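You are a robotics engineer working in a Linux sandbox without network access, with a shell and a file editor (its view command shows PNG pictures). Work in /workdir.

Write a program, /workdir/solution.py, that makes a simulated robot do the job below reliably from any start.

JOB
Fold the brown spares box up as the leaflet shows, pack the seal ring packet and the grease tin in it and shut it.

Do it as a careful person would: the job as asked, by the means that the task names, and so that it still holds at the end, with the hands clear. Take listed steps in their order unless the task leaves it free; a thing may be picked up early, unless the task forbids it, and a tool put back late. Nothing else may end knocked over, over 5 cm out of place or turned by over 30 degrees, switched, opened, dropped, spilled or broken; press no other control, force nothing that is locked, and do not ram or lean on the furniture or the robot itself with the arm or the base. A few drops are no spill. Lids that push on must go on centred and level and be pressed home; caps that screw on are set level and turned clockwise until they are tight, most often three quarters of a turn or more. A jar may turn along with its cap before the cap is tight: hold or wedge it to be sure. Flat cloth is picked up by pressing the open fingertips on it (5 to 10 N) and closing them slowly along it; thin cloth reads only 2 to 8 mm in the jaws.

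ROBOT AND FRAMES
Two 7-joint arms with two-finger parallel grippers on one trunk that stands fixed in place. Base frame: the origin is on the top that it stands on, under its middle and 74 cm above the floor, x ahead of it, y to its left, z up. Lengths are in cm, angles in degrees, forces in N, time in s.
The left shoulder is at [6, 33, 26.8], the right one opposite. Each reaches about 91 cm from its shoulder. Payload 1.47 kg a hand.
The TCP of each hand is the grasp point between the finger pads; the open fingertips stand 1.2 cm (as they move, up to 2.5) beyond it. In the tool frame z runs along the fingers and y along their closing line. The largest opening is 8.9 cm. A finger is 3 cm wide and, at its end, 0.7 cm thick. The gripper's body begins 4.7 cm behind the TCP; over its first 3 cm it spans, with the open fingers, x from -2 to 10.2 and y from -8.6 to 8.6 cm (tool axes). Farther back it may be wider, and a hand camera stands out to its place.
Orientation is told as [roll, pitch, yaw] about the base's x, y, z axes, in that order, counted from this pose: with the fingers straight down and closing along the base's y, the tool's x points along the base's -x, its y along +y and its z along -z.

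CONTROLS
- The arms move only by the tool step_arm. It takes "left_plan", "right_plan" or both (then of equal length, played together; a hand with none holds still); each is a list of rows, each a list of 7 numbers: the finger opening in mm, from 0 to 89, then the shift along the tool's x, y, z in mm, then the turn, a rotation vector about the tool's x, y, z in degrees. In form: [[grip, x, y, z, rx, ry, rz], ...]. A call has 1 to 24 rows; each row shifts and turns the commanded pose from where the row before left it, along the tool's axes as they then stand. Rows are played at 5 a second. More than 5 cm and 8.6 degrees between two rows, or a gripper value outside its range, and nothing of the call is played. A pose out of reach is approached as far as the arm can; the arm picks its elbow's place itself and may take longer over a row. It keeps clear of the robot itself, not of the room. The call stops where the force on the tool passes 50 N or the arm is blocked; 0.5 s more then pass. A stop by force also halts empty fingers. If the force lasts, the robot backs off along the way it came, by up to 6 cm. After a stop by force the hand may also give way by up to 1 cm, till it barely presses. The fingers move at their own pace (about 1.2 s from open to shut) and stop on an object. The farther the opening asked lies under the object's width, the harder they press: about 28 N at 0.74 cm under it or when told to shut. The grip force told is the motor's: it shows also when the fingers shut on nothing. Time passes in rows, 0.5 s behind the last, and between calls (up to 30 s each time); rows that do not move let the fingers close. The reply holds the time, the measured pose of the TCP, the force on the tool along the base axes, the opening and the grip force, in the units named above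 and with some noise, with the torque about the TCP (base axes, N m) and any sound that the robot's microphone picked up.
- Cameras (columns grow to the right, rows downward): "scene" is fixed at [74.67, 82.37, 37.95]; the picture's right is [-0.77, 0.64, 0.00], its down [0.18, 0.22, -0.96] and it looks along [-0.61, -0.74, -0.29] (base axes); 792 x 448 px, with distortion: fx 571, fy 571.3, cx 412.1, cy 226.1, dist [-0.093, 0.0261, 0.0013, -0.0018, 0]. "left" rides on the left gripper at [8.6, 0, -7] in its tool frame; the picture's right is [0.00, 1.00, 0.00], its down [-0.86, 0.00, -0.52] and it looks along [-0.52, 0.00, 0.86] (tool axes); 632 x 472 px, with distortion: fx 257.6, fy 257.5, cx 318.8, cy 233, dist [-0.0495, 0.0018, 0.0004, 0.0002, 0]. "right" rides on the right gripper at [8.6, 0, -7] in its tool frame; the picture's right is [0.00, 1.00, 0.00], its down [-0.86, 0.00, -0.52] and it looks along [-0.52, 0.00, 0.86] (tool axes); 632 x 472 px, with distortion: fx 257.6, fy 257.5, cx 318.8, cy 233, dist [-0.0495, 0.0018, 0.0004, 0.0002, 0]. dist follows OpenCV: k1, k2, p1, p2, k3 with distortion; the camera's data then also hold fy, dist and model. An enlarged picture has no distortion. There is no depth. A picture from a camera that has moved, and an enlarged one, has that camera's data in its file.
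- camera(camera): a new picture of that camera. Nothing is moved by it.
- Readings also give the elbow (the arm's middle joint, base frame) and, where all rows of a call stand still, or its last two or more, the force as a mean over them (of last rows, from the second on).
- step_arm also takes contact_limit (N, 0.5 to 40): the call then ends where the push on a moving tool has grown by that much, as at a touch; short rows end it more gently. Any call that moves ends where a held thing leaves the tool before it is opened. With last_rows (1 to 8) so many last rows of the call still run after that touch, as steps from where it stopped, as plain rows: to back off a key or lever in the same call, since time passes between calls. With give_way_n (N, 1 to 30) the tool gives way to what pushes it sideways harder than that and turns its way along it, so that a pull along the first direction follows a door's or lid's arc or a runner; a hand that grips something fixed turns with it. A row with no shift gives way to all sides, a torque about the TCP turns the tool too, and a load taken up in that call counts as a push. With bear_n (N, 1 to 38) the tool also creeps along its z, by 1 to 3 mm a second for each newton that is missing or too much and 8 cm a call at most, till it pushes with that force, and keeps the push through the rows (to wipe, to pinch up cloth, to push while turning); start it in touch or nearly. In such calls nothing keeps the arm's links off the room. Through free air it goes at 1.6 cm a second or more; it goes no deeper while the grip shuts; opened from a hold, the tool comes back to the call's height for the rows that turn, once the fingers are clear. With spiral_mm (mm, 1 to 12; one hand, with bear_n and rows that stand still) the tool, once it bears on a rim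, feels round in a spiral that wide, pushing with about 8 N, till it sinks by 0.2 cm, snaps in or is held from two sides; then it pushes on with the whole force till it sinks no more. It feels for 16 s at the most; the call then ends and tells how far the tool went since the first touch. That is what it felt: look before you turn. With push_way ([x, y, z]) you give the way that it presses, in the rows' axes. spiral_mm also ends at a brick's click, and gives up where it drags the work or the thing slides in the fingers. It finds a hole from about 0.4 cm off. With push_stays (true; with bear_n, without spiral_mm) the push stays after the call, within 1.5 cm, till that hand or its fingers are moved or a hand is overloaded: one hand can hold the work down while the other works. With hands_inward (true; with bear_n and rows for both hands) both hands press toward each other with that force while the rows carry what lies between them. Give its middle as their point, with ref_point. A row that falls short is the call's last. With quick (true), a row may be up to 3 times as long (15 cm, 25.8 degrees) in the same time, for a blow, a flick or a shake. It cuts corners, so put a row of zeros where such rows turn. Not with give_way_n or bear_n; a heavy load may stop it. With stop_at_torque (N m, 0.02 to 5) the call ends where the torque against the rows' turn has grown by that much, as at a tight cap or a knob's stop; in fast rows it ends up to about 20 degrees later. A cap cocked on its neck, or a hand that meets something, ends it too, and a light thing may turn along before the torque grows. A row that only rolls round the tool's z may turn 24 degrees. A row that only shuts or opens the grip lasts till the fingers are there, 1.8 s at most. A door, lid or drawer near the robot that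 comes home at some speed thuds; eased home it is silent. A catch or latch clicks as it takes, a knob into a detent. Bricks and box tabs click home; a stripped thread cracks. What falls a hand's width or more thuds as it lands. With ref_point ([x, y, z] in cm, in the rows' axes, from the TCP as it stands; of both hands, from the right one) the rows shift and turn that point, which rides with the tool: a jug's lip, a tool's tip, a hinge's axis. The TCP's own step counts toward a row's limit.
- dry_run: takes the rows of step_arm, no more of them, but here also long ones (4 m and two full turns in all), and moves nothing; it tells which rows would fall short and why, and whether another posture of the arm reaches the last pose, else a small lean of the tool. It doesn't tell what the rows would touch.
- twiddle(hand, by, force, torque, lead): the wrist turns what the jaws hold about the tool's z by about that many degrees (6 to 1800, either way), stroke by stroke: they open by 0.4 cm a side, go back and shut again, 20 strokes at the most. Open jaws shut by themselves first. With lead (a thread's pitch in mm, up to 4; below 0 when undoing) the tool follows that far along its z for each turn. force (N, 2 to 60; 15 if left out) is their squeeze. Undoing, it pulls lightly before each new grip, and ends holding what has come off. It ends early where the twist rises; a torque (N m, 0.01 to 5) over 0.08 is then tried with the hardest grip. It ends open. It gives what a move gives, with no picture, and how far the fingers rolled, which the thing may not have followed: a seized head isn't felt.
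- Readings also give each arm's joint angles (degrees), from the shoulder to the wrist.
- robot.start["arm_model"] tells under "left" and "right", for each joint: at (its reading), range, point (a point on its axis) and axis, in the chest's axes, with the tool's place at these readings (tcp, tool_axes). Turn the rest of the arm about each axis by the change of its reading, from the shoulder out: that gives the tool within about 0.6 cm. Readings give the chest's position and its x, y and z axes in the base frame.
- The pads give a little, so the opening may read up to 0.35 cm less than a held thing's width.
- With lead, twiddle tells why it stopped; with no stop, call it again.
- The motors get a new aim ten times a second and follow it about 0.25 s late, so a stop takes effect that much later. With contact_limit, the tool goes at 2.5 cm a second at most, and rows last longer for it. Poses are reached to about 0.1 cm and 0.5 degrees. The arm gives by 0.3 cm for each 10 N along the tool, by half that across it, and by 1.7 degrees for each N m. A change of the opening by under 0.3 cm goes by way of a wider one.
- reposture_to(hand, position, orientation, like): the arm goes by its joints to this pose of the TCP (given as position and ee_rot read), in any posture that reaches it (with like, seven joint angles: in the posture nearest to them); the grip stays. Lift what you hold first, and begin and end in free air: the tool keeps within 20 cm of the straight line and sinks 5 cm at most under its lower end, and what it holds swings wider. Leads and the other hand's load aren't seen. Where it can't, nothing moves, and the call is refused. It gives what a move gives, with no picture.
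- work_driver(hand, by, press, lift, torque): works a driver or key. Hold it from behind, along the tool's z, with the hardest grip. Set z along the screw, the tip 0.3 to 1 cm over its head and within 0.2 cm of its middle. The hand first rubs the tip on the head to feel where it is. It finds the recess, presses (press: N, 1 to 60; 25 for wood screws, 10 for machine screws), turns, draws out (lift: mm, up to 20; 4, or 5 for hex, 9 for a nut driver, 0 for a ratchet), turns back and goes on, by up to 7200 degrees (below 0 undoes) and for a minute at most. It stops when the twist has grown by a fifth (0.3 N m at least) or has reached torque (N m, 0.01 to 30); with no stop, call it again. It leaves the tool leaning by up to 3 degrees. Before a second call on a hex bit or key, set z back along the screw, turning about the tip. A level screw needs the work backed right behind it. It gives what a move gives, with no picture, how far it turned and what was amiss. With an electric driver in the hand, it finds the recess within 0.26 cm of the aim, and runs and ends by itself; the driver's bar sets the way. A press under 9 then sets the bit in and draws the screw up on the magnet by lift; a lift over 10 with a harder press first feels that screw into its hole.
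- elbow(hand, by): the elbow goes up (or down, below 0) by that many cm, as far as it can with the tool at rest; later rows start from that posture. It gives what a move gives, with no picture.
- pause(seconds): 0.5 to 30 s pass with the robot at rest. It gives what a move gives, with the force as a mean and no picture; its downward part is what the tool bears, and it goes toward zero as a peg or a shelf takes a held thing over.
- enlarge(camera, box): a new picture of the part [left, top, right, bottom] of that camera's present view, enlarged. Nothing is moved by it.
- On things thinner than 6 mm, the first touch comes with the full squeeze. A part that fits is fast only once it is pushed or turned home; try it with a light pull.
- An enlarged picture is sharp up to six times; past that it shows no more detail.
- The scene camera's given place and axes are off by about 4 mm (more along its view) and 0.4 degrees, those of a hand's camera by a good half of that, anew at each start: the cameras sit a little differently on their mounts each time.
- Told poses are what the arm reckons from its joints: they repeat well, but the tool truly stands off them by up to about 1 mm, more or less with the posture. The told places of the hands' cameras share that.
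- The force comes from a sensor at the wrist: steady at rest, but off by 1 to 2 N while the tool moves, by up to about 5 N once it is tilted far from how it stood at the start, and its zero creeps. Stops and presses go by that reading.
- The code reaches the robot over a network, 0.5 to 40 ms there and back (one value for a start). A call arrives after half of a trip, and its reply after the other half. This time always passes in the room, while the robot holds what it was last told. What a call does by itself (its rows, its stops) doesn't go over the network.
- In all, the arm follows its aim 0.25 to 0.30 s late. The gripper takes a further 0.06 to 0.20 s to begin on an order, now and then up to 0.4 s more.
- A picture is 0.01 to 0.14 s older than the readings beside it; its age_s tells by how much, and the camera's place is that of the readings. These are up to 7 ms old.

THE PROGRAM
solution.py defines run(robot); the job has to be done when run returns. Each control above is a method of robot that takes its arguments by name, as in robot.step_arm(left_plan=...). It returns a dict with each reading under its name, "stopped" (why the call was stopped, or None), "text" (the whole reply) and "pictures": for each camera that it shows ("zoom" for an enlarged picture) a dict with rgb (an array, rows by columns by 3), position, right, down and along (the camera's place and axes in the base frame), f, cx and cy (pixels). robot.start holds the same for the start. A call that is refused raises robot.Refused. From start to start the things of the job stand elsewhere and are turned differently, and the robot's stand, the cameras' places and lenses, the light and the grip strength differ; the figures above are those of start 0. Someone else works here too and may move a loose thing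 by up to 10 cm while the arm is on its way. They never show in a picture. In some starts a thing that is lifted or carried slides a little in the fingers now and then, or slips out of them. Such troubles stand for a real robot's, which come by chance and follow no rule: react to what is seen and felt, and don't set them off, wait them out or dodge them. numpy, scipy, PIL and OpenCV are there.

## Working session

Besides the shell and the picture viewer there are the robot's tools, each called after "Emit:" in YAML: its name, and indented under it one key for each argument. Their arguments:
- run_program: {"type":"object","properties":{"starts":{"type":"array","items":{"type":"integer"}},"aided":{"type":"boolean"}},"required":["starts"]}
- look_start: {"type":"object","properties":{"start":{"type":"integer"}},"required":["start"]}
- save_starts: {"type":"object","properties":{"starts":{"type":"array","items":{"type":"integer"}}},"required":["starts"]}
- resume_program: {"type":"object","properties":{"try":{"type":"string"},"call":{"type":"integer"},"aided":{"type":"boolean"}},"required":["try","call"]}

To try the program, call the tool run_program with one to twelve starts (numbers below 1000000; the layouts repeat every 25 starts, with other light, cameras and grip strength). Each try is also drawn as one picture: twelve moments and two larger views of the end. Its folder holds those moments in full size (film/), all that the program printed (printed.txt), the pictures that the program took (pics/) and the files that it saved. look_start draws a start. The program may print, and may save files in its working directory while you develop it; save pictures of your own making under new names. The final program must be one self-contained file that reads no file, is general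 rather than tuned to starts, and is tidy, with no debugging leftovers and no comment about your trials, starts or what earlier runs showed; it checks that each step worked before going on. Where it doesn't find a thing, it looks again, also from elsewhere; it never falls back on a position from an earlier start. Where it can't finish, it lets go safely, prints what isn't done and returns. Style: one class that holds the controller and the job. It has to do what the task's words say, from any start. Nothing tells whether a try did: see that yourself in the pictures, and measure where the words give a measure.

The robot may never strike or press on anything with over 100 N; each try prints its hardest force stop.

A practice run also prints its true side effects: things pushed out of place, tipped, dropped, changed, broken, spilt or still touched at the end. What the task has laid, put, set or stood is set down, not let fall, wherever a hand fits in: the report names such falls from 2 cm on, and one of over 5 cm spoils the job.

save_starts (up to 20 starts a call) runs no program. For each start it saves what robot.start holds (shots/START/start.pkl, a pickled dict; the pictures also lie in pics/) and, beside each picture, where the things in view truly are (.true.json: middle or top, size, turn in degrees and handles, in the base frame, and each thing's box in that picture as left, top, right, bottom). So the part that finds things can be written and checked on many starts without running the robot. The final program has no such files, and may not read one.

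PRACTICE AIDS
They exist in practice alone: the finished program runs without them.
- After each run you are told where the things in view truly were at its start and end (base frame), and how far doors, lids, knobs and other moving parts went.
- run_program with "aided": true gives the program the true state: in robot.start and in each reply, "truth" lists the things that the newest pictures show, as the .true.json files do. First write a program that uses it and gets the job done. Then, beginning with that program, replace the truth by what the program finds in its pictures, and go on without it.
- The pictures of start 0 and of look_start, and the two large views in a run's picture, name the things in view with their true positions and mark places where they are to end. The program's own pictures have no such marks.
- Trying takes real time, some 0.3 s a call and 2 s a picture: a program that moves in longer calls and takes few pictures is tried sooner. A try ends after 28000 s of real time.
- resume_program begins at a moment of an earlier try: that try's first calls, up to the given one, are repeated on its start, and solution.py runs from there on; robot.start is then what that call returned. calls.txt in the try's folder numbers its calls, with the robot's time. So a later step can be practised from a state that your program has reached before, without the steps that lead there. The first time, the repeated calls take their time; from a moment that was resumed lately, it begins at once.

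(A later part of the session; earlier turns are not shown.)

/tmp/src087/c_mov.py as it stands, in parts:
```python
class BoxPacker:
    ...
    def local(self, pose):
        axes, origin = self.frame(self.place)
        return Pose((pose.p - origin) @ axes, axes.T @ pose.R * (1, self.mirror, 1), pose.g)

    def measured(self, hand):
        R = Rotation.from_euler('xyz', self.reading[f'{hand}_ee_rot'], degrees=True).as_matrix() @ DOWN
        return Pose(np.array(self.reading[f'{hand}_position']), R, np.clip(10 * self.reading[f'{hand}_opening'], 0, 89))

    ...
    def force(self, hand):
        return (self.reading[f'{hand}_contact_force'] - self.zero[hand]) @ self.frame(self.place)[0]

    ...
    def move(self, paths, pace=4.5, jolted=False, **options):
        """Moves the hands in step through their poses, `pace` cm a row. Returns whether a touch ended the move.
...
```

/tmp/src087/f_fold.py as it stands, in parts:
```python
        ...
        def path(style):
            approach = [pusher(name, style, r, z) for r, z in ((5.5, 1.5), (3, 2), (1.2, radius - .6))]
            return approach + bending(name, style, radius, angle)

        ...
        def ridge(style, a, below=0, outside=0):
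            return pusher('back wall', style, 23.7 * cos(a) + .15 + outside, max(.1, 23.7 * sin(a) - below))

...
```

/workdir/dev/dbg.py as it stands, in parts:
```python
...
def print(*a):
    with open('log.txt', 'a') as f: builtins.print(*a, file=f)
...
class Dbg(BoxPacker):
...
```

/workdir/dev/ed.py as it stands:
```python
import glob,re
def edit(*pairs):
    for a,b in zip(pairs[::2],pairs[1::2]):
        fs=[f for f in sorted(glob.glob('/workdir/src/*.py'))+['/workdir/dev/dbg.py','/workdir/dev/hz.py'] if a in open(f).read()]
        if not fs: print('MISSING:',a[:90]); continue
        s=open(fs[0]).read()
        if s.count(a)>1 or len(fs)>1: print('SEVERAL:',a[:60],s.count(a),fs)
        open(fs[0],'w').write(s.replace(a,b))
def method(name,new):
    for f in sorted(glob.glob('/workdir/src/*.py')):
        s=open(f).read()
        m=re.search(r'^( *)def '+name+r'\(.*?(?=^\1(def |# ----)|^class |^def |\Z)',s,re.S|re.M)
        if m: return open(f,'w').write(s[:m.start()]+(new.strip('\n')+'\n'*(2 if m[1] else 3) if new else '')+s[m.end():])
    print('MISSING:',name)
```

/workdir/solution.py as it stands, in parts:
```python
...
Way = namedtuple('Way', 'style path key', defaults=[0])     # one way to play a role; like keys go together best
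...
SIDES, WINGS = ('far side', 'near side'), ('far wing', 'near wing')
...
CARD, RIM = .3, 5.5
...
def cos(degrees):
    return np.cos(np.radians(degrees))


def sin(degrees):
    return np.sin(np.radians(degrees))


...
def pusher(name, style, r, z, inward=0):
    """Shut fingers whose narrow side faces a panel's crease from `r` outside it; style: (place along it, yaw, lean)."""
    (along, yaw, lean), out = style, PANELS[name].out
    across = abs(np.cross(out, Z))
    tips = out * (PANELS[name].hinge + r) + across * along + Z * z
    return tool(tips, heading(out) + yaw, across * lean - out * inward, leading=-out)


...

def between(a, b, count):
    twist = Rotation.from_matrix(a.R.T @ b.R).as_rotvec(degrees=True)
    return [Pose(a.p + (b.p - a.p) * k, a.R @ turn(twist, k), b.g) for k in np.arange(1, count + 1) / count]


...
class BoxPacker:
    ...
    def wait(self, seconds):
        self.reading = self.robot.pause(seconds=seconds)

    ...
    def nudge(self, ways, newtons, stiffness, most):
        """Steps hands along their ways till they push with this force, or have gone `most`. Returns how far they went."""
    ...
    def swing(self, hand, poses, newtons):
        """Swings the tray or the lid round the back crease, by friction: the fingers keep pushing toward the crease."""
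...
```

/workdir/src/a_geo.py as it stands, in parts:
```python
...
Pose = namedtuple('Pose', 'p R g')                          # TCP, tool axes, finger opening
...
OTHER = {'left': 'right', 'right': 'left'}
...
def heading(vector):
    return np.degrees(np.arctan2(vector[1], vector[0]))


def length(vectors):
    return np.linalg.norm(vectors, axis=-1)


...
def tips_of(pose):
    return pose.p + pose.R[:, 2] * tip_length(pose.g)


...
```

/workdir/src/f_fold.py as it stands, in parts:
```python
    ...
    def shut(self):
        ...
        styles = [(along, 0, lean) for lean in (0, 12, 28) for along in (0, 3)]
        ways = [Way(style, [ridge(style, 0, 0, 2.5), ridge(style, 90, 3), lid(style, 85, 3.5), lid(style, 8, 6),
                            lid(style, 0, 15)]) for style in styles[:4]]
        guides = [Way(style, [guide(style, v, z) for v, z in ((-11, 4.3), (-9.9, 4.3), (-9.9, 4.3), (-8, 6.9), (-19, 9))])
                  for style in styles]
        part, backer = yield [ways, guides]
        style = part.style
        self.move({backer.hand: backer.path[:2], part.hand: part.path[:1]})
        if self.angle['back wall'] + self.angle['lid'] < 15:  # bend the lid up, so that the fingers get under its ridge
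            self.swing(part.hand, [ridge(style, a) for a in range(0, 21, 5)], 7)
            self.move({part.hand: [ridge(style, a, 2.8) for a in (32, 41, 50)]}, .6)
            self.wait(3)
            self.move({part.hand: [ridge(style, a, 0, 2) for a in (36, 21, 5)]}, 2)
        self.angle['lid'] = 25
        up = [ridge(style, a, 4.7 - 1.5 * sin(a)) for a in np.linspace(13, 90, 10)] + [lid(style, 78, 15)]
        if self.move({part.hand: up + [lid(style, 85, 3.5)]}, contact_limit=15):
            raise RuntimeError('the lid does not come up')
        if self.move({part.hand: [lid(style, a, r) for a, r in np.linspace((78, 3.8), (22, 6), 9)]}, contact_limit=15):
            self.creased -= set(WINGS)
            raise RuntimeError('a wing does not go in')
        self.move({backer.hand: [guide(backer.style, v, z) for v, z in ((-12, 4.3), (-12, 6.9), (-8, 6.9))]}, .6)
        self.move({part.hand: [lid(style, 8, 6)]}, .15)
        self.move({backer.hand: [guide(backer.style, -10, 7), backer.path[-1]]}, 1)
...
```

```bash
cd /workdir && cat > dev/x_up.py <<'E'

def _show(s, h):
    T = s.robot.truth
    if 'lid' in T and s.label == 'shut the lid':
        q, g = (s.local(Pose(np.array(T[k]['pivot']), np.eye(3), 0)).p - (0, 9.65, 0) for k in ('lid', 'lid flap'))
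        tip = tips_of(s.local(s.measured(h))) - (0, 9.65 + 1.5, 0)
        print('  @', s.robot.n, 'bw %.0f L %.0f FL %.0f tip' % (heading((q[1], q[2] - .15)), T['lid']['now'], T['lid flap']['now']), tip[1:], 'ridge', (g - tip)[1:], s.force(h)[1:], s.force(OTHER[h])[1:])
_move = Dbg.move
def _mv(s, paths, *a, **kw):
    if s.inside and s.label == 'shut the lid' and len(paths) == 1:
        (h, path), = paths.items()
        if path[0].p[1] > 20:
            for p in path:
                r = _move(s, {h: [p]}, *a, **kw); _show(s, h)
                if r: return r
            return False
    return _move(s, paths, *a, **kw)
Dbg.move = _mv
E
cat > /tmp/e1.py <<'E'
exec(open('dev/ed.py').read())
edit('''        if self.angle['back wall'] + self.angle['lid'] < 15:  # bend the lid up, so that the fingers get under its ridge
''','''        first = 13
        if self.angle['back wall'] + self.angle['lid'] < 15:
''','''            self.move({part.hand: [ridge(style, a, 0, 2) for a in (36, 21, 5)]}, 2)
''','''            if length(self.force(part.hand)) > 2:  # the ridge sticks on the fingertips: let it go and get under it
                self.move({part.hand: [ridge(style, a, 0, 2) for a in (36, 21, 5)]}, 2)
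            else:
                first = 55
''','np.linspace(13, 90, 10)','np.linspace(first, 90, 10)')
E
python3 /tmp/e1.py; bash dev/mk none "" dev/x_up.py
```

```text
(no output)
```

Emit:
run_program:
  starts: [134,139]
  aided: true

```text
start 134: the program ran to its end; ended at 1408 s after 843 calls; force stops 0; side effects: none; picture: runs/088_start134/film.png
truly, at the start (base frame, cm): brown spares box middle [21.0, -11.8, 0.2], turned -174.0 degrees; seal ring packet middle [3.9, 12.1, 0.9], turned 53.0 degrees; brown spares box inside top [21.0, -11.9, 0.3], turned -174.0 degrees; grease tin middle [15.0, 18.3, 0.9], turned -152.0 degrees; leaflet middle [47.5, -8.3, 13.3], turned -89.0 degrees; brown spares box left side middle [32.8, -10.6, 0.2], turned to 0.0 degrees (shut 90.0, open 0.0); brown spares box left back ear middle [34.0, -22.8, 0.2], turned to 0.0 degrees (shut 90.0, open 0.0); marker pen middle [45.0, 34.0, 0.9], turned -70.0 degrees; brown spares box left front ear middle [31.5, 1.6, 0.2], turned to -0.0 degrees (shut 90.0, open 0.0); brown spares box left lid wing middle [34.3, -35.0, 0.2], turned to 0.0 degrees (shut 90.0, open 0.0); brown spares box back wall middle [22.3, -24.0, 0.2], turned to -0.0 degrees (shut 90.0, open 0.0); brown spares box inner wall middle [19.2, 6.4, 0.2], turned to -0.0 degrees (shut 90.0, open 0.0); brown spares box lid middle [23.5, -35.8, 0.2], turned to 0.0 degrees (shut 90.0, open 0.0); brown spares box wall top middle [19.5, 3.5, 0.2], turned to -0.0 degrees (shut 90.0, open 0.0); brown spares box front wall middle [19.8, 0.5, 0.2], turned to -0.0 degrees (shut 90.0, open 0.0); brown spares box right back ear middle [10.5, -25.2, 0.2], turned to 0.0 degrees (shut 90.0, open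 0.0)
truly, at the end (base frame, cm): brown spares box middle [24.9, 9.3, 0.2], turned -177.0 degrees; brown spares box inside top [24.9, 9.2, 0.3], turned -177.0 degrees; brown spares box wall top middle [24.4, 18.7, 5.5], turned to 81.0 degrees (shut 90.0, open 0.0); brown spares box left front ear middle [30.6, 19.0, 2.8], turned to 89.6 degrees (shut 90.0, open 0.0); brown spares box lid middle [24.9, 8.6, 5.3], turned to 93.3 degrees (shut 90.0, open 0.0); brown spares box left lid wing middle [33.6, 9.4, 3.2], turned to 89.5 degrees (shut 90.0, open 0.0); brown spares box left side middle [34.0, 9.8, 2.8], turned to 89.7 degrees (shut 90.0, open 0.0); brown spares box inner wall middle [24.4, 18.3, 2.9], turned to 98.1 degrees (shut 90.0, open 0.0); brown spares box lid flap middle [24.4, 17.8, 2.8], turned to 86.5 degrees (shut 90.0, open 0.0); leaflet middle [47.8, -8.4, 13.3], turned -89.0 degrees; brown spares box front wall middle [24.4, 19.0, 2.8], turned to 89.5 degrees (shut 90.0, open 0.0); brown spares box back wall middle [25.4, -0.4, 2.8], turned to 87.9 degrees (shut 90.0, open 0.0); brown spares box right lid wing middle [16.4, 8.5, 3.2], turned to 94.4 degrees (shut 90.0, open 0.0); brown spares box right side middle [15.7, 8.9, 2.8], turned to 89.6 degrees (shut 90.0, open 0.0); marker pen middle [45.0, 34.0, 0.9], turned -70.0 degrees
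truly, parts that move: brown spares box left side turns from 90 (shut) to 0 (open) degrees: 0 at the start, 0 to 146.1 on the way, 89.7 at the end; brown spares box left back ear turns from 90 (shut) to 0 (open) degrees: 0 at the start, -27.4 to 164.9 on the way, 91.6 at the end; brown spares box left front ear turns from 90 (shut) to 0 (open) degrees: -0 at the start, -27.4 to 146.4 on the way, 89.6 at the end; brown spares box left lid wing turns from 90 (shut) to 0 (open) degrees: 0 at the start, 0 to 162.2 on the way, 89.5 at the end; brown spares box back wall turns from 90 (shut) to 0 (open) degrees: -0 at the start, -2 to 90.6 on the way, 87.9 at the end; brown spares box inner wall turns from 90 (shut) to 0 (open) degrees: -0 at the start, -0 to 108.4 on the way, 98.1 at the end; brown spares box lid turns from 90 (shut) to 0 (open) degrees: 0 at the start, -3.4 to 93.3 on the way, 93.3 at the end; brown spares box wall top turns from 90 (shut) to 0 (open) degrees: -0 at the start, -0 to 97.1 on the way, 81 at the end

start 139: the program ran to its end; ended at 1285 s after 765 calls; force stops 0; side effects: none; picture: runs/088_start139/film.png
truly, at the start (base frame, cm): brown spares box middle [19.7, 12.4, 0.2], turned -8.0 degrees; seal ring packet middle [22.8, -27.3, 0.9], turned -96.0 degrees; brown spares box inside top [19.7, 12.5, 0.3], turned -8.0 degrees; grease tin middle [15.0, -13.9, 0.9], turned -146.0 degrees; brown spares box right side middle [31.4, 10.7, 0.2], turned to -0.0 degrees (shut 90.0, open 0.0); brown spares box right front ear middle [29.6, -1.4, 0.2], turned to -0.0 degrees (shut 90.0, open 0.0); brown spares box right back ear middle [33.1, 22.8, 0.2], turned to 0.0 degrees (shut 90.0, open 0.0); brown spares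 box front wall middle [17.9, 0.2, 0.2], turned to -0.0 degrees (shut 90.0, open 0.0); brown spares box wall top middle [17.5, -2.8, 0.2], turned to -0.0 degrees (shut 90.0, open 0.0); brown spares box back wall middle [21.4, 24.6, 0.2], turned to -0.0 degrees (shut 90.0, open 0.0); brown spares box inner wall middle [17.0, -5.7, 0.2], turned to -0.0 degrees (shut 90.0, open 0.0); brown spares box right lid wing middle [33.9, 35.0, 0.2], turned to 0.0 degrees (shut 90.0, open 0.0); brown spares box left side middle [8.0, 14.1, 0.2], turned to 0.0 degrees (shut 90.0, open 0.0); brown spares box lid middle [23.1, 36.3, 0.2], turned to 0.0 degrees (shut 90.0, open 0.0); brown spares box left front ear middle [6.2, 2.0, 0.2], turned to -0.0 degrees (shut 90.0, open 0.0)
truly, at the end (base frame, cm): brown spares box inside top [24.7, -5.8, 0.3], turned -13.0 degrees; brown spares box wall top middle [22.5, -15.1, 5.5], turned to 81.1 degrees (shut 90.0, open 0.0); brown spares box lid middle [24.8, -5.4, 5.2], turned to 93.3 degrees (shut 90.0, open 0.0); brown spares box inner wall middle [22.6, -14.7, 2.9], turned to 98.0 degrees (shut 90.0, open 0.0); brown spares box front wall middle [22.5, -15.4, 2.8], turned to 89.5 degrees (shut 90.0, open 0.0); brown spares box lid flap middle [22.7, -14.3, 2.7], turned to 86.6 degrees (shut 90.0, open 0.0); brown spares box right lid wing middle [33.2, -7.6, 3.1], turned to 89.6 degrees (shut 90.0, open 0.0); brown spares box right side middle [33.6, -8.1, 2.8], turned to 89.9 degrees (shut 90.0, open 0.0); brown spares box left lid wing middle [16.4, -3.7, 3.1], turned to 92.9 degrees (shut 90.0, open 0.0); brown spares box left side middle [15.7, -3.9, 2.8], turned to 89.8 degrees (shut 90.0, open 0.0); brown spares box back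 wall middle [26.8, 3.5, 2.8], turned to 88.4 degrees (shut 90.0, open 0.0)
truly, parts that move: brown spares box right side turns from 90 (shut) to 0 (open) degrees: -0 at the start, -0 to 144.7 on the way, 89.9 at the end; brown spares box right front ear turns from 90 (shut) to 0 (open) degrees: -0 at the start, -23.3 to 160.2 on the way, 89.6 at the end; brown spares box right back ear turns from 90 (shut) to 0 (open) degrees: 0 at the start, -23.3 to 162.6 on the way, 93.2 at the end; brown spares box front wall turns from 90 (shut) to 0 (open) degrees: -0 at the start, -0 to 90.7 on the way, 89.5 at the end; brown spares box wall top turns from 90 (shut) to 0 (open) degrees: -0 at the start, -0.2 to 96.4 on the way, 81.1 at the end; brown spares box back wall turns from 90 (shut) to 0 (open) degrees: -0 at the start, -2.3 to 90.8 on the way, 88.4 at the end; brown spares box inner wall turns from 90 (shut) to 0 (open) degrees: -0 at the start, -0 to 107.9 on the way, 98 at the end; brown spares box right lid wing turns from 90 (shut) to 0 (open) degrees: 0 at the start, 0 to 160.8 on the way, 89.6 at the end
```

```bash
cd /workdir; for r in 134 139; do awk '/SHUT THE LID/{f=1} f' runs/088_start$r/log.txt | grep -E "room|@|STOP|Trying|dist|#|Err" | cut -c1-130 | head -32; done
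```

```text
  room -0.5 ->  [ 25.2   9.  186. ] 2.7 2s
  room 2.0 [('l', None), ('r', None)]
  #777 t1284 [ 25.    9.1 186.4] err [-0.1  0.   0.6] 
  room 2.7 [('r', (3, 0, 12)), ('l', (0, 0, 12))]
  #799 t1319 [ 25.    9.  186.2] err [-0.1 -0.1  0.5] 
  disturbed 789 [ 0.  -0.1 -0.1]
  room 2.0 [('r', (0, 0, 12)), ('l', (3, 0, 0))]
  #843 t1408 [ 24.8   9.2 183.1] err [-0.2 -0.2  0.3] BW=90/88 L=91/93 FL=89/86
  room 0.6 ->  [ 24.5  -6.  -12. ] 2.8 2s
  room 3.0 [('r', None), ('l', None)]
  #716 t1191 [ 24.4  -5.8 -13. ] err [-0.2  0.1 -0.9] 
  room 1.9 [('l', (3, 0, 0)), ('r', (3, 0, 0))]
  #763 t1285 [ 24.6  -5.9 -13. ] err [0.1 0.1 0.3] BW=91/88 L=91/93 FL=89/87
```

```bash
cd /workdir && for r in 134 139; do tail -42 runs/088_start$r/log.txt | cut -c1-110 | sed 's/^ *\. //' | awk '/room/{f=1} f' | head -32; done; grep -E "BUMP|DEV|Trying|blocked|Stopped|END" runs/088*/log.txt | cut -c15-190
```

```text
  room -0.5 ->  [ 25.2   9.  186. ] 2.7 2s
MOVE THE BOX
  room 2.0 [('l', None), ('r', None)]
768 l[0.  0.1 0. ] g32.4  [ 0.2  0.1 -0.5]
769 l[0.2 0.3 0. ] g2.8  [-0.   0.1  0. ]
770 l[-0.1 -0.1  0.3] g2.8  [ 3.3 -3.  12.1]
771 l[ 0.   0.1 -0.2] g32.0  [ 3.3 -3.  12.1]
  #777 t1284 [ 25.    9.1 186.4] err [-0.1  0.   0.6] 
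  room 2.7 [('r', (3, 0, 12)), ('l', (0, 0, 12))]
  #799 t1319 [ 25.    9.  186.2] err [-0.1 -0.1  0.5] 
  disturbed 789 [ 0.  -0.1 -0.1]
  room 2.0 [('r', (0, 0, 12)), ('l', (3, 0, 0))]
812 l[-0.  -0.5  0.1] r[-0.1 -0.  -0.1]  [ 0.1  0.1 -0.5]
813 l[ 0.2 -2.4  0.3] r[-0.   1.1  0.3] FL=89 [ 0.1  0.1 -0.5]
814 r[0.  1.5 0.3] FL=92 [ 0.1  0.1 -0.5]
815 l[ 0.  -3.   0.1] r[-0.2  3.8  0.5]  [ 0.1  0.1 -0.5]
816 l[ 0.1 -3.4  0.2] r[-1.7  6.1  4.9]  [ 0.1  0.1 -0.5]
817 l[-0.1 -4.3  0.4] r[-0.7  3.6  0.3] FL=88 [ 0.1  0.1 -0.5]
818 l[ 0.4 -5.3  0.7] r[-0.4  4.8  0.5]  [ 0.1  0.1 -0.5]
819 l[ 0.3 -5.9  0.7] r[-0.7  6.5  0.6]  [ 0.1  0.1 -0.5]
820 l[ 0.2 -7.3  1. ] r[-0.9  6.8  1.2] FL=83 [ 0.1  0.1 -0.5]
821 l[ 0.3 -7.4  1. ] r[-1.   6.8  1.6]  [ 0.1  0.1 -0.5]
822 l[ 0.2 -7.   0.8] r[-0.3  6.5  2.4] FL=81 [ 0.1  0.1 -0.5]
823 r[-0.2  0.4  0.1] BW=46 L=4 FL=74 [ 0.1  0.  -1.1]
825 r[0.2 0.8 1. ] BW=90 [ 0.   0.1 -2.2]
826 l[ 0.7 -2.7  1. ] r[-0.8  1.6  1.6] L=65 [-0.1  0.2 -3.4]
827 l[-0.  -1.7  0. ] r[-1.2  2.6  5.9] L=63 FL=94 [-0.1  0.3 -3.4]
828 l[ 0.2 -2.6 -2.2] r[-1.2  2.8  8.3] L=77 FL=117 [-0.1  0.3 -3.4]
829 l[0.1 0.  0.1] r[0.8 0.3 2.4] L=81 FL=96 [-0.1  0.3 -3.4]
830 r[-0.3  0.1  3. ] L=88 FL=92 [-0.1  0.3 -3.4]
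831 r[-0.5 -0.2  1.3] L=91 FL=89 [-0.1  0.3 -3.4]
832 r[-0.2 -0.5  1.5]  [-0.1  0.3 -3.4]
  room 0.6 ->  [ 24.5  -6.  -12. ] 2.8 2s
MOVE THE BOX
  room 3.0 [('r', None), ('l', None)]
705 r[0.4 0.1 0.1] g31.6  [0.1 0.1 0.4]
706 r[ 0.5 -0.1 -0.1] g2.9  [ 0.   0.2 -0.2]
707 r[0.3 0.4 0.7] g2.9  [ -0.2   0.3 -12.8]
708 r[ 0.2  0.1 -0.1] g31.9  [ -0.2   0.3 -12.8]
  #716 t1191 [ 24.4  -5.8 -13. ] err [-0.2  0.1 -0.9] 
  room 1.9 [('l', (3, 0, 0)), ('r', (3, 0, 0))]
729 l[0.  0.  0.3] r[-0.4  0.2  0.1]  [ 0.2 -0.1  0.9]
730 l[0.1 0.7 0.3] FL=88 [ 0.2 -0.1  0.9]
731 l[0.4 1.3 0.3] FL=91 [ 0.2 -0.2  0.9]
732 l[0.2 4.  0.8] r[-0.7 -2.9  0.9]  [ 0.2 -0.2  0.9]
733 l[-0.   5.3  0.9] r[-0.4 -3.9  1.2]  [ 0.2 -0.3  0.9]
734 l[-0.2  5.4  0.8] r[-0.4 -4.   1.4]  [ 0.2 -0.3  0.9]
735 l[-0.2  6.4  1.1] r[-0.4 -4.8  1.5]  [ 0.2 -0.3  0.9]
736 l[0.1 5.7 0.5] r[-0.4 -6.   2.1] FL=88 [ 0.2 -0.3  0.9]
737 l[0.  7.1 0.8] r[-0.3 -5.9  1.8]  [ 0.2 -0.3  0.9]
738 l[-0.1  5.   0.8] r[-0.1 -6.   1.7] FL=82 [ 0.2 -0.3  0.9]
739 l[-0.1  6.5  1.1] r[ 0.  -5.8  1.6]  [ 0.2 -0.3  0.9]
740 l[-0.2  7.6  1.8] r[-0.4 -7.4  2. ]  [ 0.2 -0.3  0.9]
741 l[0.6 7.3 2.5] r[-0.5 -7.2  1.8] L=0 [ 0.2 -0.3  0.9]
742 l[-0.   0.9  0.2] BW=46 L=4 FL=75 [ 0.2 -0.1  0.9]
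744 l[ 0.3  1.4 -0.2] BW=89 [ 0.2 -0.  -0.3]
745 l[1.  1.5 1.9] r[ 0.2 -2.   0.3] L=65 fBE=97 [ 0.2 -0.1 -0.3]
746 l[-1.3  3.   6.2] r[-0.5 -1.9  0.1] L=63 FL=92 [ 0.2 -0.2 -0.3]
747 l[-0.3  2.9  7.4] r[-0.2 -2.3 -0.1] L=77 FL=114 fBE=94 [ 0.2 -0.2 -0.3]
748 l[0.8 0.4 2.3] r[-0.5 -0.  -0.1] L=80 FL=96 [ 0.2 -0.2 -0.3]
749 l[-0.4  0.6  2.9] L=87 FL=93 [ 0.2 -0.2 -0.3]
750 l[0.6 0.1 1.2] L=91 FL=89 [ 0.2 -0.2 -0.3]
751 l[-0.1 -0.   1.5]  [ 0.2 -0.2 -0.3]
752 l[ 0.  -0.6  1.5]  [ 0.2 -0.2 -0.3]
134/log.txt:   BUMP 53 leaflet [ 0.3 -0.1  0.   0. ] step_arm None [ 38.5   0.8   8.  157.4  34.3  58.7 108.4] [ 33.8   8.6   3.6 146.9  26.5  63.1 106.9] [  68.8  -69.7  -28.8
134/log.txt:   DEV 627 right [ 48.  -2.  -7.  97. -91.  -0. -32.] [  -5.   -3.   17.  128. -161.  -52.    7.] [  11.   -3.    2.  128. -161.  -51.    7.]
134/log.txt:   DEV 676 right [ 80. -70. -46. 157.  96. -15. -53.] [  86.  -76.  -72.  134.    3.   50. -119.] [  81.  -63.  -72.  133.   21.   53. -133.]
134/log.txt:END t1408 real 1409 cpu 120
139/log.txt:END t1285 real 1297 cpu 103
```

```bash
cd /workdir && cat > /tmp/e1.py <<'E'
exec(open('dev/ed.py').read())
method('shut','''    def lift_lid(self, hand, style):
        """Gets the fingers under the ridge of a lid that lies flat. Returns the angle from which to push it on."""
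        if self.angle['back wall'] + self.angle['lid'] < 15:
            self.swing(hand, [at_ridge(style, a) for a in range(0, 21, 5)], 7)
            self.move({hand: [at_ridge(style, a, below=2.8) for a in (32, 41, 50)]}, .6)
            self.wait(3)
            if length(self.force(hand)) < 2.3:  # the ridge has slid up the fingers; else it has stuck and bent the lid up
                return 55
            self.move({hand: [at_ridge(style, a, outside=2) for a in (36, 21, 5)]}, 2)
        return 13

    def shut(self):
        """Swings the lid over while the other hand backs the box, then guides the flap in behind the front wall."""
        def lid(style, a, r):
            leaning = np.interp(a, (50, 85), (0, -20)) * (r < 8)
            return pusher('back wall', style, .15 * sin(a) - r * cos(a), RIM + r * sin(a) + .15 * cos(a), leaning)

        def guide(style, v, z):
            return pusher('front wall', style, -9.65 - v, z, inward=-20)

        styles = [(along, 0, lean) for lean in (0, 12, 28) for along in (0, 3)]
        ways = [Way(style, [at_ridge(style, 0, outside=2.5), at_ridge(style, 90, below=3), lid(style, 85, 3.5),
                            lid(style, 8, 6), lid(style, 0, 15)]) for style in styles[:4]]
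        guides = [Way(style, [guide(style, v, z) for v, z in ((-11, 4.3), (-9.9, 4.3), (-9.9, 4.3), (-8, 6.9), (-19, 9))])
                  for style in styles]
        part, backer = yield [ways, guides]
        hand, style = part.hand, part.style
        self.move({backer.hand: backer.path[:2], hand: part.path[:1]})
        up = [at_ridge(style, a, below=4.7 - 1.5 * sin(a)) for a in np.linspace(self.lift_lid(hand, style), 90, 10)]
        if self.move({hand: up + [lid(style, 78, 15), lid(style, 85, 3.5)]}, contact_limit=15):
            raise RuntimeError('the lid does not come up')
        if self.move({hand: [lid(style, a, r) for a, r in np.linspace((78, 3.8), (22, 6), 9)]}, contact_limit=15):
            self.creased -= set(WINGS)
            raise RuntimeError('a wing does not go in')
        self.move({backer.hand: [guide(backer.style, v, z) for v, z in ((-12, 4.3), (-12, 6.9), (-8, 6.9))]}, .6)
        self.move({hand: [lid(style, 8, 6)]}, .15)
        self.move({backer.hand: [guide(backer.style, -10, 7), backer.path[-1]]}, 1)
        self.move({hand: [lid(style, 1, 6)]}, .15)
        if self.force(hand)[2] > 12:
            raise RuntimeError('the lid does not go down')
        self.move({hand: [lid(style, 10, 6), lid(style, 7, 15), part.path[-1]]}, .6)
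        self.nudge({hand: -Z}, 4, 12, .6)
        self.wait(6)
        self.angle.update({'back wall': 89, 'lid': 91, 'flap': 89})
''')
edit('''def between(a''','''def at_ridge(style, angle, below=0, outside=0):
    """Shut fingers at the ridge between the lid and its flap, with the lid swung up by an angle."""
    return pusher('back wall', style, 23.7 * cos(angle) + .15 + outside, max(.1, 23.7 * sin(angle) - below))


def between(a''')
E
python3 /tmp/e1.py; bash dev/mk final; awk 'length>125' solution.py; grep -n -B4 -A3 "def lift_lid\|# ---- Packing" solution.py; cat dev/flow.py | head -30
```

```text
1251-            self.pinch(holder)
1252-        approach = pusher(name, part.style[0], 2, 2)
1253-        self.crease(name, angle, part.hand, [approach] + bending(name, part.style[0], 3.3, angle), 4)
1254-
1255:    def lift_lid(self, hand, style):
1256-        """Gets the fingers under the ridge of a lid that lies flat. Returns the angle from which to push it on."""
1257-        if self.angle['back wall'] + self.angle['lid'] < 15:
1258-            self.swing(hand, [at_ridge(style, a) for a in range(0, 21, 5)], 7)
--
1296-        self.nudge({hand: -Z}, 4, 12, .6)
1297-        self.wait(6)
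1298-        self.angle.update({'back wall': 89, 'lid': 91, 'flap': 89})
1299-
1300:    # ---- Packing ----
1301-
1302-    def in_box_frame(self, place):
1303-        axes, origin = self.frame(self.place)
import sys; sys.path.insert(0,'/workdir/dev')
from hz import *
def fetch(b,n,act,out):
    for _ in range(3):
        b.map_room([n]); pr,parts=b.plan(next(act()))
        if b.cramped(n,pr):
            pr,parts=b.plan(next(b.draw_out(n)))
            if not parts: break
            out.append('{%s%.1f}'%(n[0],pr)); d=b.world(parts[0].path[1]).p-b.world(parts[0].path[0]).p; b.items[n]=b.items[n]+.85*d
        else: break
    return pr,parts
for k in map(int,sys.argv[1:]):
    b=make(k); print(b.leaflet); b.leaflet+=eval(os.environ.get("SH","0")); b.bare=b.table&(b.clutter==0)&(length(GRID-(45,34))>7 if b.mirror<0 else True)&~covered([placed(LEAFLET_FOOT,b.leaflet)]); out=['%d@%.0f,%.0f,%.0f:'%(k,*b.place)]; t=time.time()
    for i,s in enumerate(b.steps()[1:-2]):
        if i!=11:
            b.map_room([s.item]); r=fetch(b,s.item,s.action,out)[0] if s.item else b.plan(next(s.action()))[0]; ok=b.well_placed(b.place,s.creases)
            if s.creases and (r<ENOUGH or not ok):
                p=b.better_place(s,r if ok else -9)
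                if p is not None:
                    swept=b.swept(p)
                    for n in ITEMS:
                        if not b.clear_of(swept,n):
                            pr,parts=fetch(b,n,partial(b.carry,n,partial(b.parking,n,swept)),out); out.append('<%s%.1f>'%(n[0],pr))
                            if parts and parts[0].style is not None: b.items[n]=b.in_base_frame(parts[0].style); out[-1]+='(%.0f,%.0f)'%tuple(b.items[n][:2])
                    b.map_room(); out.append('[%.0f,%.0f,%.0f;%.1f]'%(*p,b.plan(next((b.slide if i else b.drag)(p)))[0]))
                    ins={n:b.in_box_frame(b.items[n]) for n in b.packed}; b.place=p; b.items.update({n:b.in_base_frame(v) for n,v in ins.items()})
                    b.map_room([s.item]); r=b.plan(next(s.action()))[0]
                elif not ok: out.append('ILL')
            out.append('RSsEeBbQFLK_WGgfpth'[i]+('%.1f'%r if r<1.5 else ''))
        advance(b,i)
```

```bash
cd /workdir && cp -r src /tmp/src089 && cp solution.py /tmp/final089.py
```

```text
(no output)
```

Emit:
run_program:
  starts: [156,159,164,166,171,155,161,163,168,174,158,153]

```text
start 156: the program ran to its end; ended at 1183 s after 702 calls; force stops 0; side effects: none; picture: runs/089_start156/film.png
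truly, at the start (base frame, cm): brown spares box middle [23.1, 5.9, 0.2], turned 38.0 degrees; seal ring packet middle [24.6, -33.9, 0.9], turned -33.0 degrees; brown spares box inside top [23.0, 6.1, 0.3], turned 38.0 degrees; grease tin middle [16.7, -20.0, 0.9], turned -178.0 degrees; brown spares box right front ear middle [39.9, 3.5, 0.2], turned to -0.0 degrees (shut 90.0, open 0.0); brown spares box right side middle [32.5, 13.2, 0.2], turned to 0.0 degrees (shut 90.0, open 0.0); brown spares box front wall middle [30.6, -3.8, 0.2], turned to -0.0 degrees (shut 90.0, open 0.0); brown spares box wall top middle [32.5, -6.2, 0.2], turned to -0.0 degrees (shut 90.0, open 0.0); brown spares box inner wall middle [34.3, -8.5, 0.2], turned to -0.0 degrees (shut 90.0, open 0.0); brown spares box right back ear middle [25.0, 22.8, 0.2], turned to 0.0 degrees (shut 90.0, open 0.0); brown spares box back wall middle [15.6, 15.7, 0.2], turned to -0.0 degrees (shut 90.0, open 0.0); brown spares box left front ear middle [21.3, -11.0, 0.2], turned to -0.0 degrees (shut 90.0, open 0.0); brown spares box left side middle [13.8, -1.3, 0.2], turned to 0.0 degrees (shut 90.0, open 0.0); brown spares box right lid wing middle [16.7, 31.9, 0.2], turned to 0.0 degrees (shut 90.0, open 0.0)
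truly, at the end (base frame, cm): brown spares box inside top [25.1, -6.3, 0.3], turned -5.0 degrees; brown spares box wall top middle [24.3, -15.8, 5.5], turned to 80.9 degrees (shut 90.0, open 0.0); brown spares box lid middle [25.1, -5.8, 5.1], turned to 93.7 degrees (shut 90.0, open 0.0); brown spares box inner wall middle [24.3, -15.4, 2.9], turned to 98.2 degrees (shut 90.0, open 0.0); brown spares box front wall middle [24.2, -16.1, 2.8], turned to 89.5 degrees (shut 90.0, open 0.0); brown spares box lid flap middle [24.3, -15.0, 2.6], turned to 86.2 degrees (shut 90.0, open 0.0); brown spares box right lid wing middle [33.8, -6.9, 3.0], turned to 89.9 degrees (shut 90.0, open 0.0); brown spares box right side middle [34.2, -7.3, 2.8], turned to 89.6 degrees (shut 90.0, open 0.0); brown spares box left lid wing middle [16.6, -5.4, 3.0], turned to 93.9 degrees (shut 90.0, open 0.0); brown spares box left side middle [15.9, -5.7, 2.8], turned to 89.7 degrees (shut 90.0, open 0.0); brown spares box back wall middle [25.9, 3.2, 2.8], turned to 88.4 degrees (shut 90.0, open 0.0)
truly, parts that move: brown spares box right front ear turns from 90 (shut) to 0 (open) degrees: -0 at the start, -32 to 153.8 on the way, 89.6 at the end; brown spares box right side turns from 90 (shut) to 0 (open) degrees: 0 at the start, 0 to 147.9 on the way, 89.6 at the end; brown spares box front wall turns from 90 (shut) to 0 (open) degrees: -0 at the start, -0 to 90.7 on the way, 89.5 at the end; brown spares box wall top turns from 90 (shut) to 0 (open) degrees: -0 at the start, -0 to 96.8 on the way, 80.9 at the end; brown spares box inner wall turns from 90 (shut) to 0 (open) degrees: -0 at the start, -0 to 109.5 on the way, 98.2 at the end; brown spares box right back ear turns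 from 90 (shut) to 0 (open) degrees: 0 at the start, -32 to 160 on the way, 91.3 at the end; brown spares box back wall turns from 90 (shut) to 0 (open) degrees: -0 at the start, -1.9 to 90.6 on the way, 88.4 at the end; brown spares box left front ear turns from 90 (shut) to 0 (open) degrees: -0 at the start, -27.9 to 167.7 on the way, 89.6 at the end
Trying to fold the far wing: there is nothing firm under the fingers.
The box is folded, packed and shut.

start 159: the program ran to its end; ended at 1390 s after 822 calls; force stops 0; side effects: none; picture: runs/089_start159/film.png
truly, at the start (base frame, cm): brown spares box middle [21.0, -11.8, 0.2], turned -174.0 degrees; seal ring packet middle [3.9, 12.1, 0.9], turned 53.0 degrees; brown spares box inside top [21.0, -11.9, 0.3], turned -174.0 degrees; grease tin middle [15.0, 18.3, 0.9], turned -152.0 degrees; leaflet middle [47.5, -8.3, 13.3], turned -89.0 degrees; marker pen middle [45.0, 34.0, 0.9], turned -70.0 degrees; brown spares box left side middle [32.8, -10.6, 0.2], turned to 0.0 degrees (shut 90.0, open 0.0); brown spares box left front ear middle [31.5, 1.6, 0.2], turned to -0.0 degrees (shut 90.0, open 0.0); brown spares box left back ear middle [34.0, -22.8, 0.2], turned to 0.0 degrees (shut 90.0, open 0.0); brown spares box front wall middle [19.8, 0.5, 0.2], turned to -0.0 degrees (shut 90.0, open 0.0); brown spares box back wall middle [22.3, -24.0, 0.2], turned to -0.0 degrees (shut 90.0, open 0.0); brown spares box wall top middle [19.5, 3.5, 0.2], turned to -0.0 degrees (shut 90.0, open 0.0); brown spares box inner wall middle [19.2, 6.4, 0.2], turned to -0.0 degrees (shut 90.0, open 0.0); brown spares box left lid wing middle [34.2, -35.0, 0.2], turned to 0.0 degrees (shut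 90.0, open 0.0); brown spares box right side middle [9.3, -13.0, 0.2], turned to 0.0 degrees (shut 90.0, open 0.0); brown spares box lid middle [23.5, -35.8, 0.2], turned to 0.0 degrees (shut 90.0, open 0.0)
truly, at the end (base frame, cm): brown spares box inside top [24.7, 5.9, 0.3], turned -180.0 degrees; brown spares box wall top middle [24.6, 15.4, 5.5], turned to 80.9 degrees (shut 90.0, open 0.0); brown spares box lid middle [24.7, 5.3, 5.1], turned to 94.2 degrees (shut 90.0, open 0.0); brown spares box left front ear middle [30.9, 15.4, 2.8], turned to 89.6 degrees (shut 90.0, open 0.0); brown spares box inner wall middle [24.6, 15.0, 2.9], turned to 98.2 degrees (shut 90.0, open 0.0); brown spares box front wall middle [24.6, 15.7, 2.8], turned to 89.5 degrees (shut 90.0, open 0.0); brown spares box lid flap middle [24.6, 14.6, 2.6], turned to 85.7 degrees (shut 90.0, open 0.0); brown spares box left lid wing middle [33.4, 5.7, 3.0], turned to 89.9 degrees (shut 90.0, open 0.0); brown spares box left side middle [33.8, 6.1, 2.8], turned to 89.8 degrees (shut 90.0, open 0.0); brown spares box back wall middle [24.7, -3.7, 2.8], turned to 87.9 degrees (shut 90.0, open 0.0); brown spares box right lid wing middle [16.1, 5.6, 3.0], turned to 93.7 degrees (shut 90.0, open 0.0); leaflet middle [47.6, -8.3, 13.3], turned -89.0 degrees; brown spares box right side middle [15.5, 6.0, 2.8], turned to 89.7 degrees (shut 90.0, open 0.0); marker pen middle [45.0, 34.0, 0.9], turned -70.0 degrees
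truly, parts that move: brown spares box left side turns from 90 (shut) to 0 (open) degrees: 0 at the start, 0 to 146.6 on the way, 89.8 at the end; brown spares box left front ear turns from 90 (shut) to 0 (open) degrees: -0 at the start, -27.9 to 158.9 on the way, 89.6 at the end; brown spares box left back ear turns from 90 (shut) to 0 (open) degrees: 0 at the start, -27.9 to 165.7 on the way, 91.1 at the end; brown spares box front wall turns from 90 (shut) to 0 (open) degrees: -0 at the start, -0 to 90.6 on the way, 89.5 at the end; brown spares box back wall turns from 90 (shut) to 0 (open) degrees: -0 at the start, -2.2 to 90.6 on the way, 87.9 at the end; brown spares box wall top turns from 90 (shut) to 0 (open) degrees: -0 at the start, -0.1 to 97 on the way, 80.9 at the end; brown spares box inner wall turns from 90 (shut) to 0 (open) degrees: -0 at the start, -0 to 109.4 on the way, 98.2 at the end; brown spares box left lid wing turns from 90 (shut) to 0 (open) degrees: 0 at the start, 0 to 161.5 on the way, 89.9 at the end
Trying to set the seal ring packet aside: stopped in row 18 (left hand): the held thing left the tool; the commanded pose is now the measured one.
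The box is folded, packed and shut.

start 164: the program ran to its end; ended at 1232 s after 757 calls; force stops 0; side effects: none; picture: runs/089_start164/film.png
truly, at the start (base frame, cm): brown spares box middle [19.7, 12.4, 0.2], turned -8.0 degrees; seal ring packet middle [22.8, -27.3, 0.9], turned -96.0 degrees; brown spares box inside top [19.7, 12.5, 0.3], turned -8.0 degrees; grease tin middle [15.0, -13.9, 0.9], turned -146.0 degrees; brown spares box right side middle [31.4, 10.7, 0.2], turned to -0.0 degrees (shut 90.0, open 0.0); brown spares box right back ear middle [33.1, 22.8, 0.2], turned to 0.0 degrees (shut 90.0, open 0.0); brown spares box right front ear middle [29.6, -1.4, 0.2], turned to -0.0 degrees (shut 90.0, open 0.0); brown spares box back wall middle [21.4, 24.6, 0.2], turned to -0.0 degrees (shut 90.0, open 0.0); brown spares box front wall middle [17.9, 0.2, 0.2], turned to -0.0 degrees (shut 90.0, open 0.0); brown spares box wall top middle [17.5, -2.8, 0.2], turned to -0.0 degrees (shut 90.0, open 0.0); brown spares box right lid wing middle [33.9, 35.0, 0.2], turned to 0.0 degrees (shut 90.0, open 0.0); brown spares box inner wall middle [17.0, -5.7, 0.2], turned to -0.0 degrees (shut 90.0, open 0.0); brown spares box lid middle [23.1, 36.3, 0.2], turned to 0.0 degrees (shut 90.0, open 0.0); brown spares box left side middle [8.0, 14.1, 0.2], turned to 0.0 degrees (shut 90.0, open 0.0)
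truly, at the end (base frame, cm): brown spares box inside top [24.9, -6.2, 0.3], turned -21.0 degrees; brown spares box wall top middle [21.4, -15.1, 5.5], turned to 81.2 degrees (shut 90.0, open 0.0); brown spares box lid middle [25.1, -5.7, 5.1], turned to 94.1 degrees (shut 90.0, open 0.0); brown spares box inner wall middle [21.6, -14.8, 2.9], turned to 97.9 degrees (shut 90.0, open 0.0); brown spares box front wall middle [21.3, -15.4, 2.8], turned to 89.5 degrees (shut 90.0, open 0.0); brown spares box lid flap middle [21.7, -14.3, 2.6], turned to 85.8 degrees (shut 90.0, open 0.0); brown spares box right lid wing middle [33.1, -9.2, 3.0], turned to 90.1 degrees (shut 90.0, open 0.0); brown spares box right side middle [33.4, -9.7, 2.8], turned to 89.6 degrees (shut 90.0, open 0.0); brown spares box back wall middle [28.3, 2.7, 2.8], turned to 88.0 degrees (shut 90.0, open 0.0); brown spares box left lid wing middle [17.0, -2.9, 3.0], turned to 95.2 degrees (shut 90.0, open 0.0); brown spares box left side middle [16.3, -3.1, 2.8], turned to 89.6 degrees (shut 90.0, open 0.0)
truly, parts that move: brown spares box right side turns from 90 (shut) to 0 (open) degrees: -0 at the start, -0 to 142.6 on the way, 89.6 at the end; brown spares box right back ear turns from 90 (shut) to 0 (open) degrees: 0 at the start, -17.7 to 162.3 on the way, 90 at the end; brown spares box right front ear turns from 90 (shut) to 0 (open) degrees: -0 at the start, -17.7 to 154.7 on the way, 89.6 at the end; brown spares box back wall turns from 90 (shut) to 0 (open) degrees: -0 at the start, -2.3 to 90.5 on the way, 88 at the end; brown spares box front wall turns from 90 (shut) to 0 (open) degrees: -0 at the start, -0 to 90.5 on the way, 89.5 at the end; brown spares box wall top turns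 from 90 (shut) to 0 (open) degrees: -0 at the start, -0.2 to 97.1 on the way, 81.2 at the end; brown spares box right lid wing turns from 90 (shut) to 0 (open) degrees: 0 at the start, 0 to 161.1 on the way, 90.1 at the end; brown spares box inner wall turns from 90 (shut) to 0 (open) degrees: -0 at the start, -0 to 108.8 on the way, 97.9 at the end
The box is folded, packed and shut.

start 166: the program ran to its end; ended at 1229 s after 743 calls; force stops 0; side effects: none; picture: runs/089_start166/film.png
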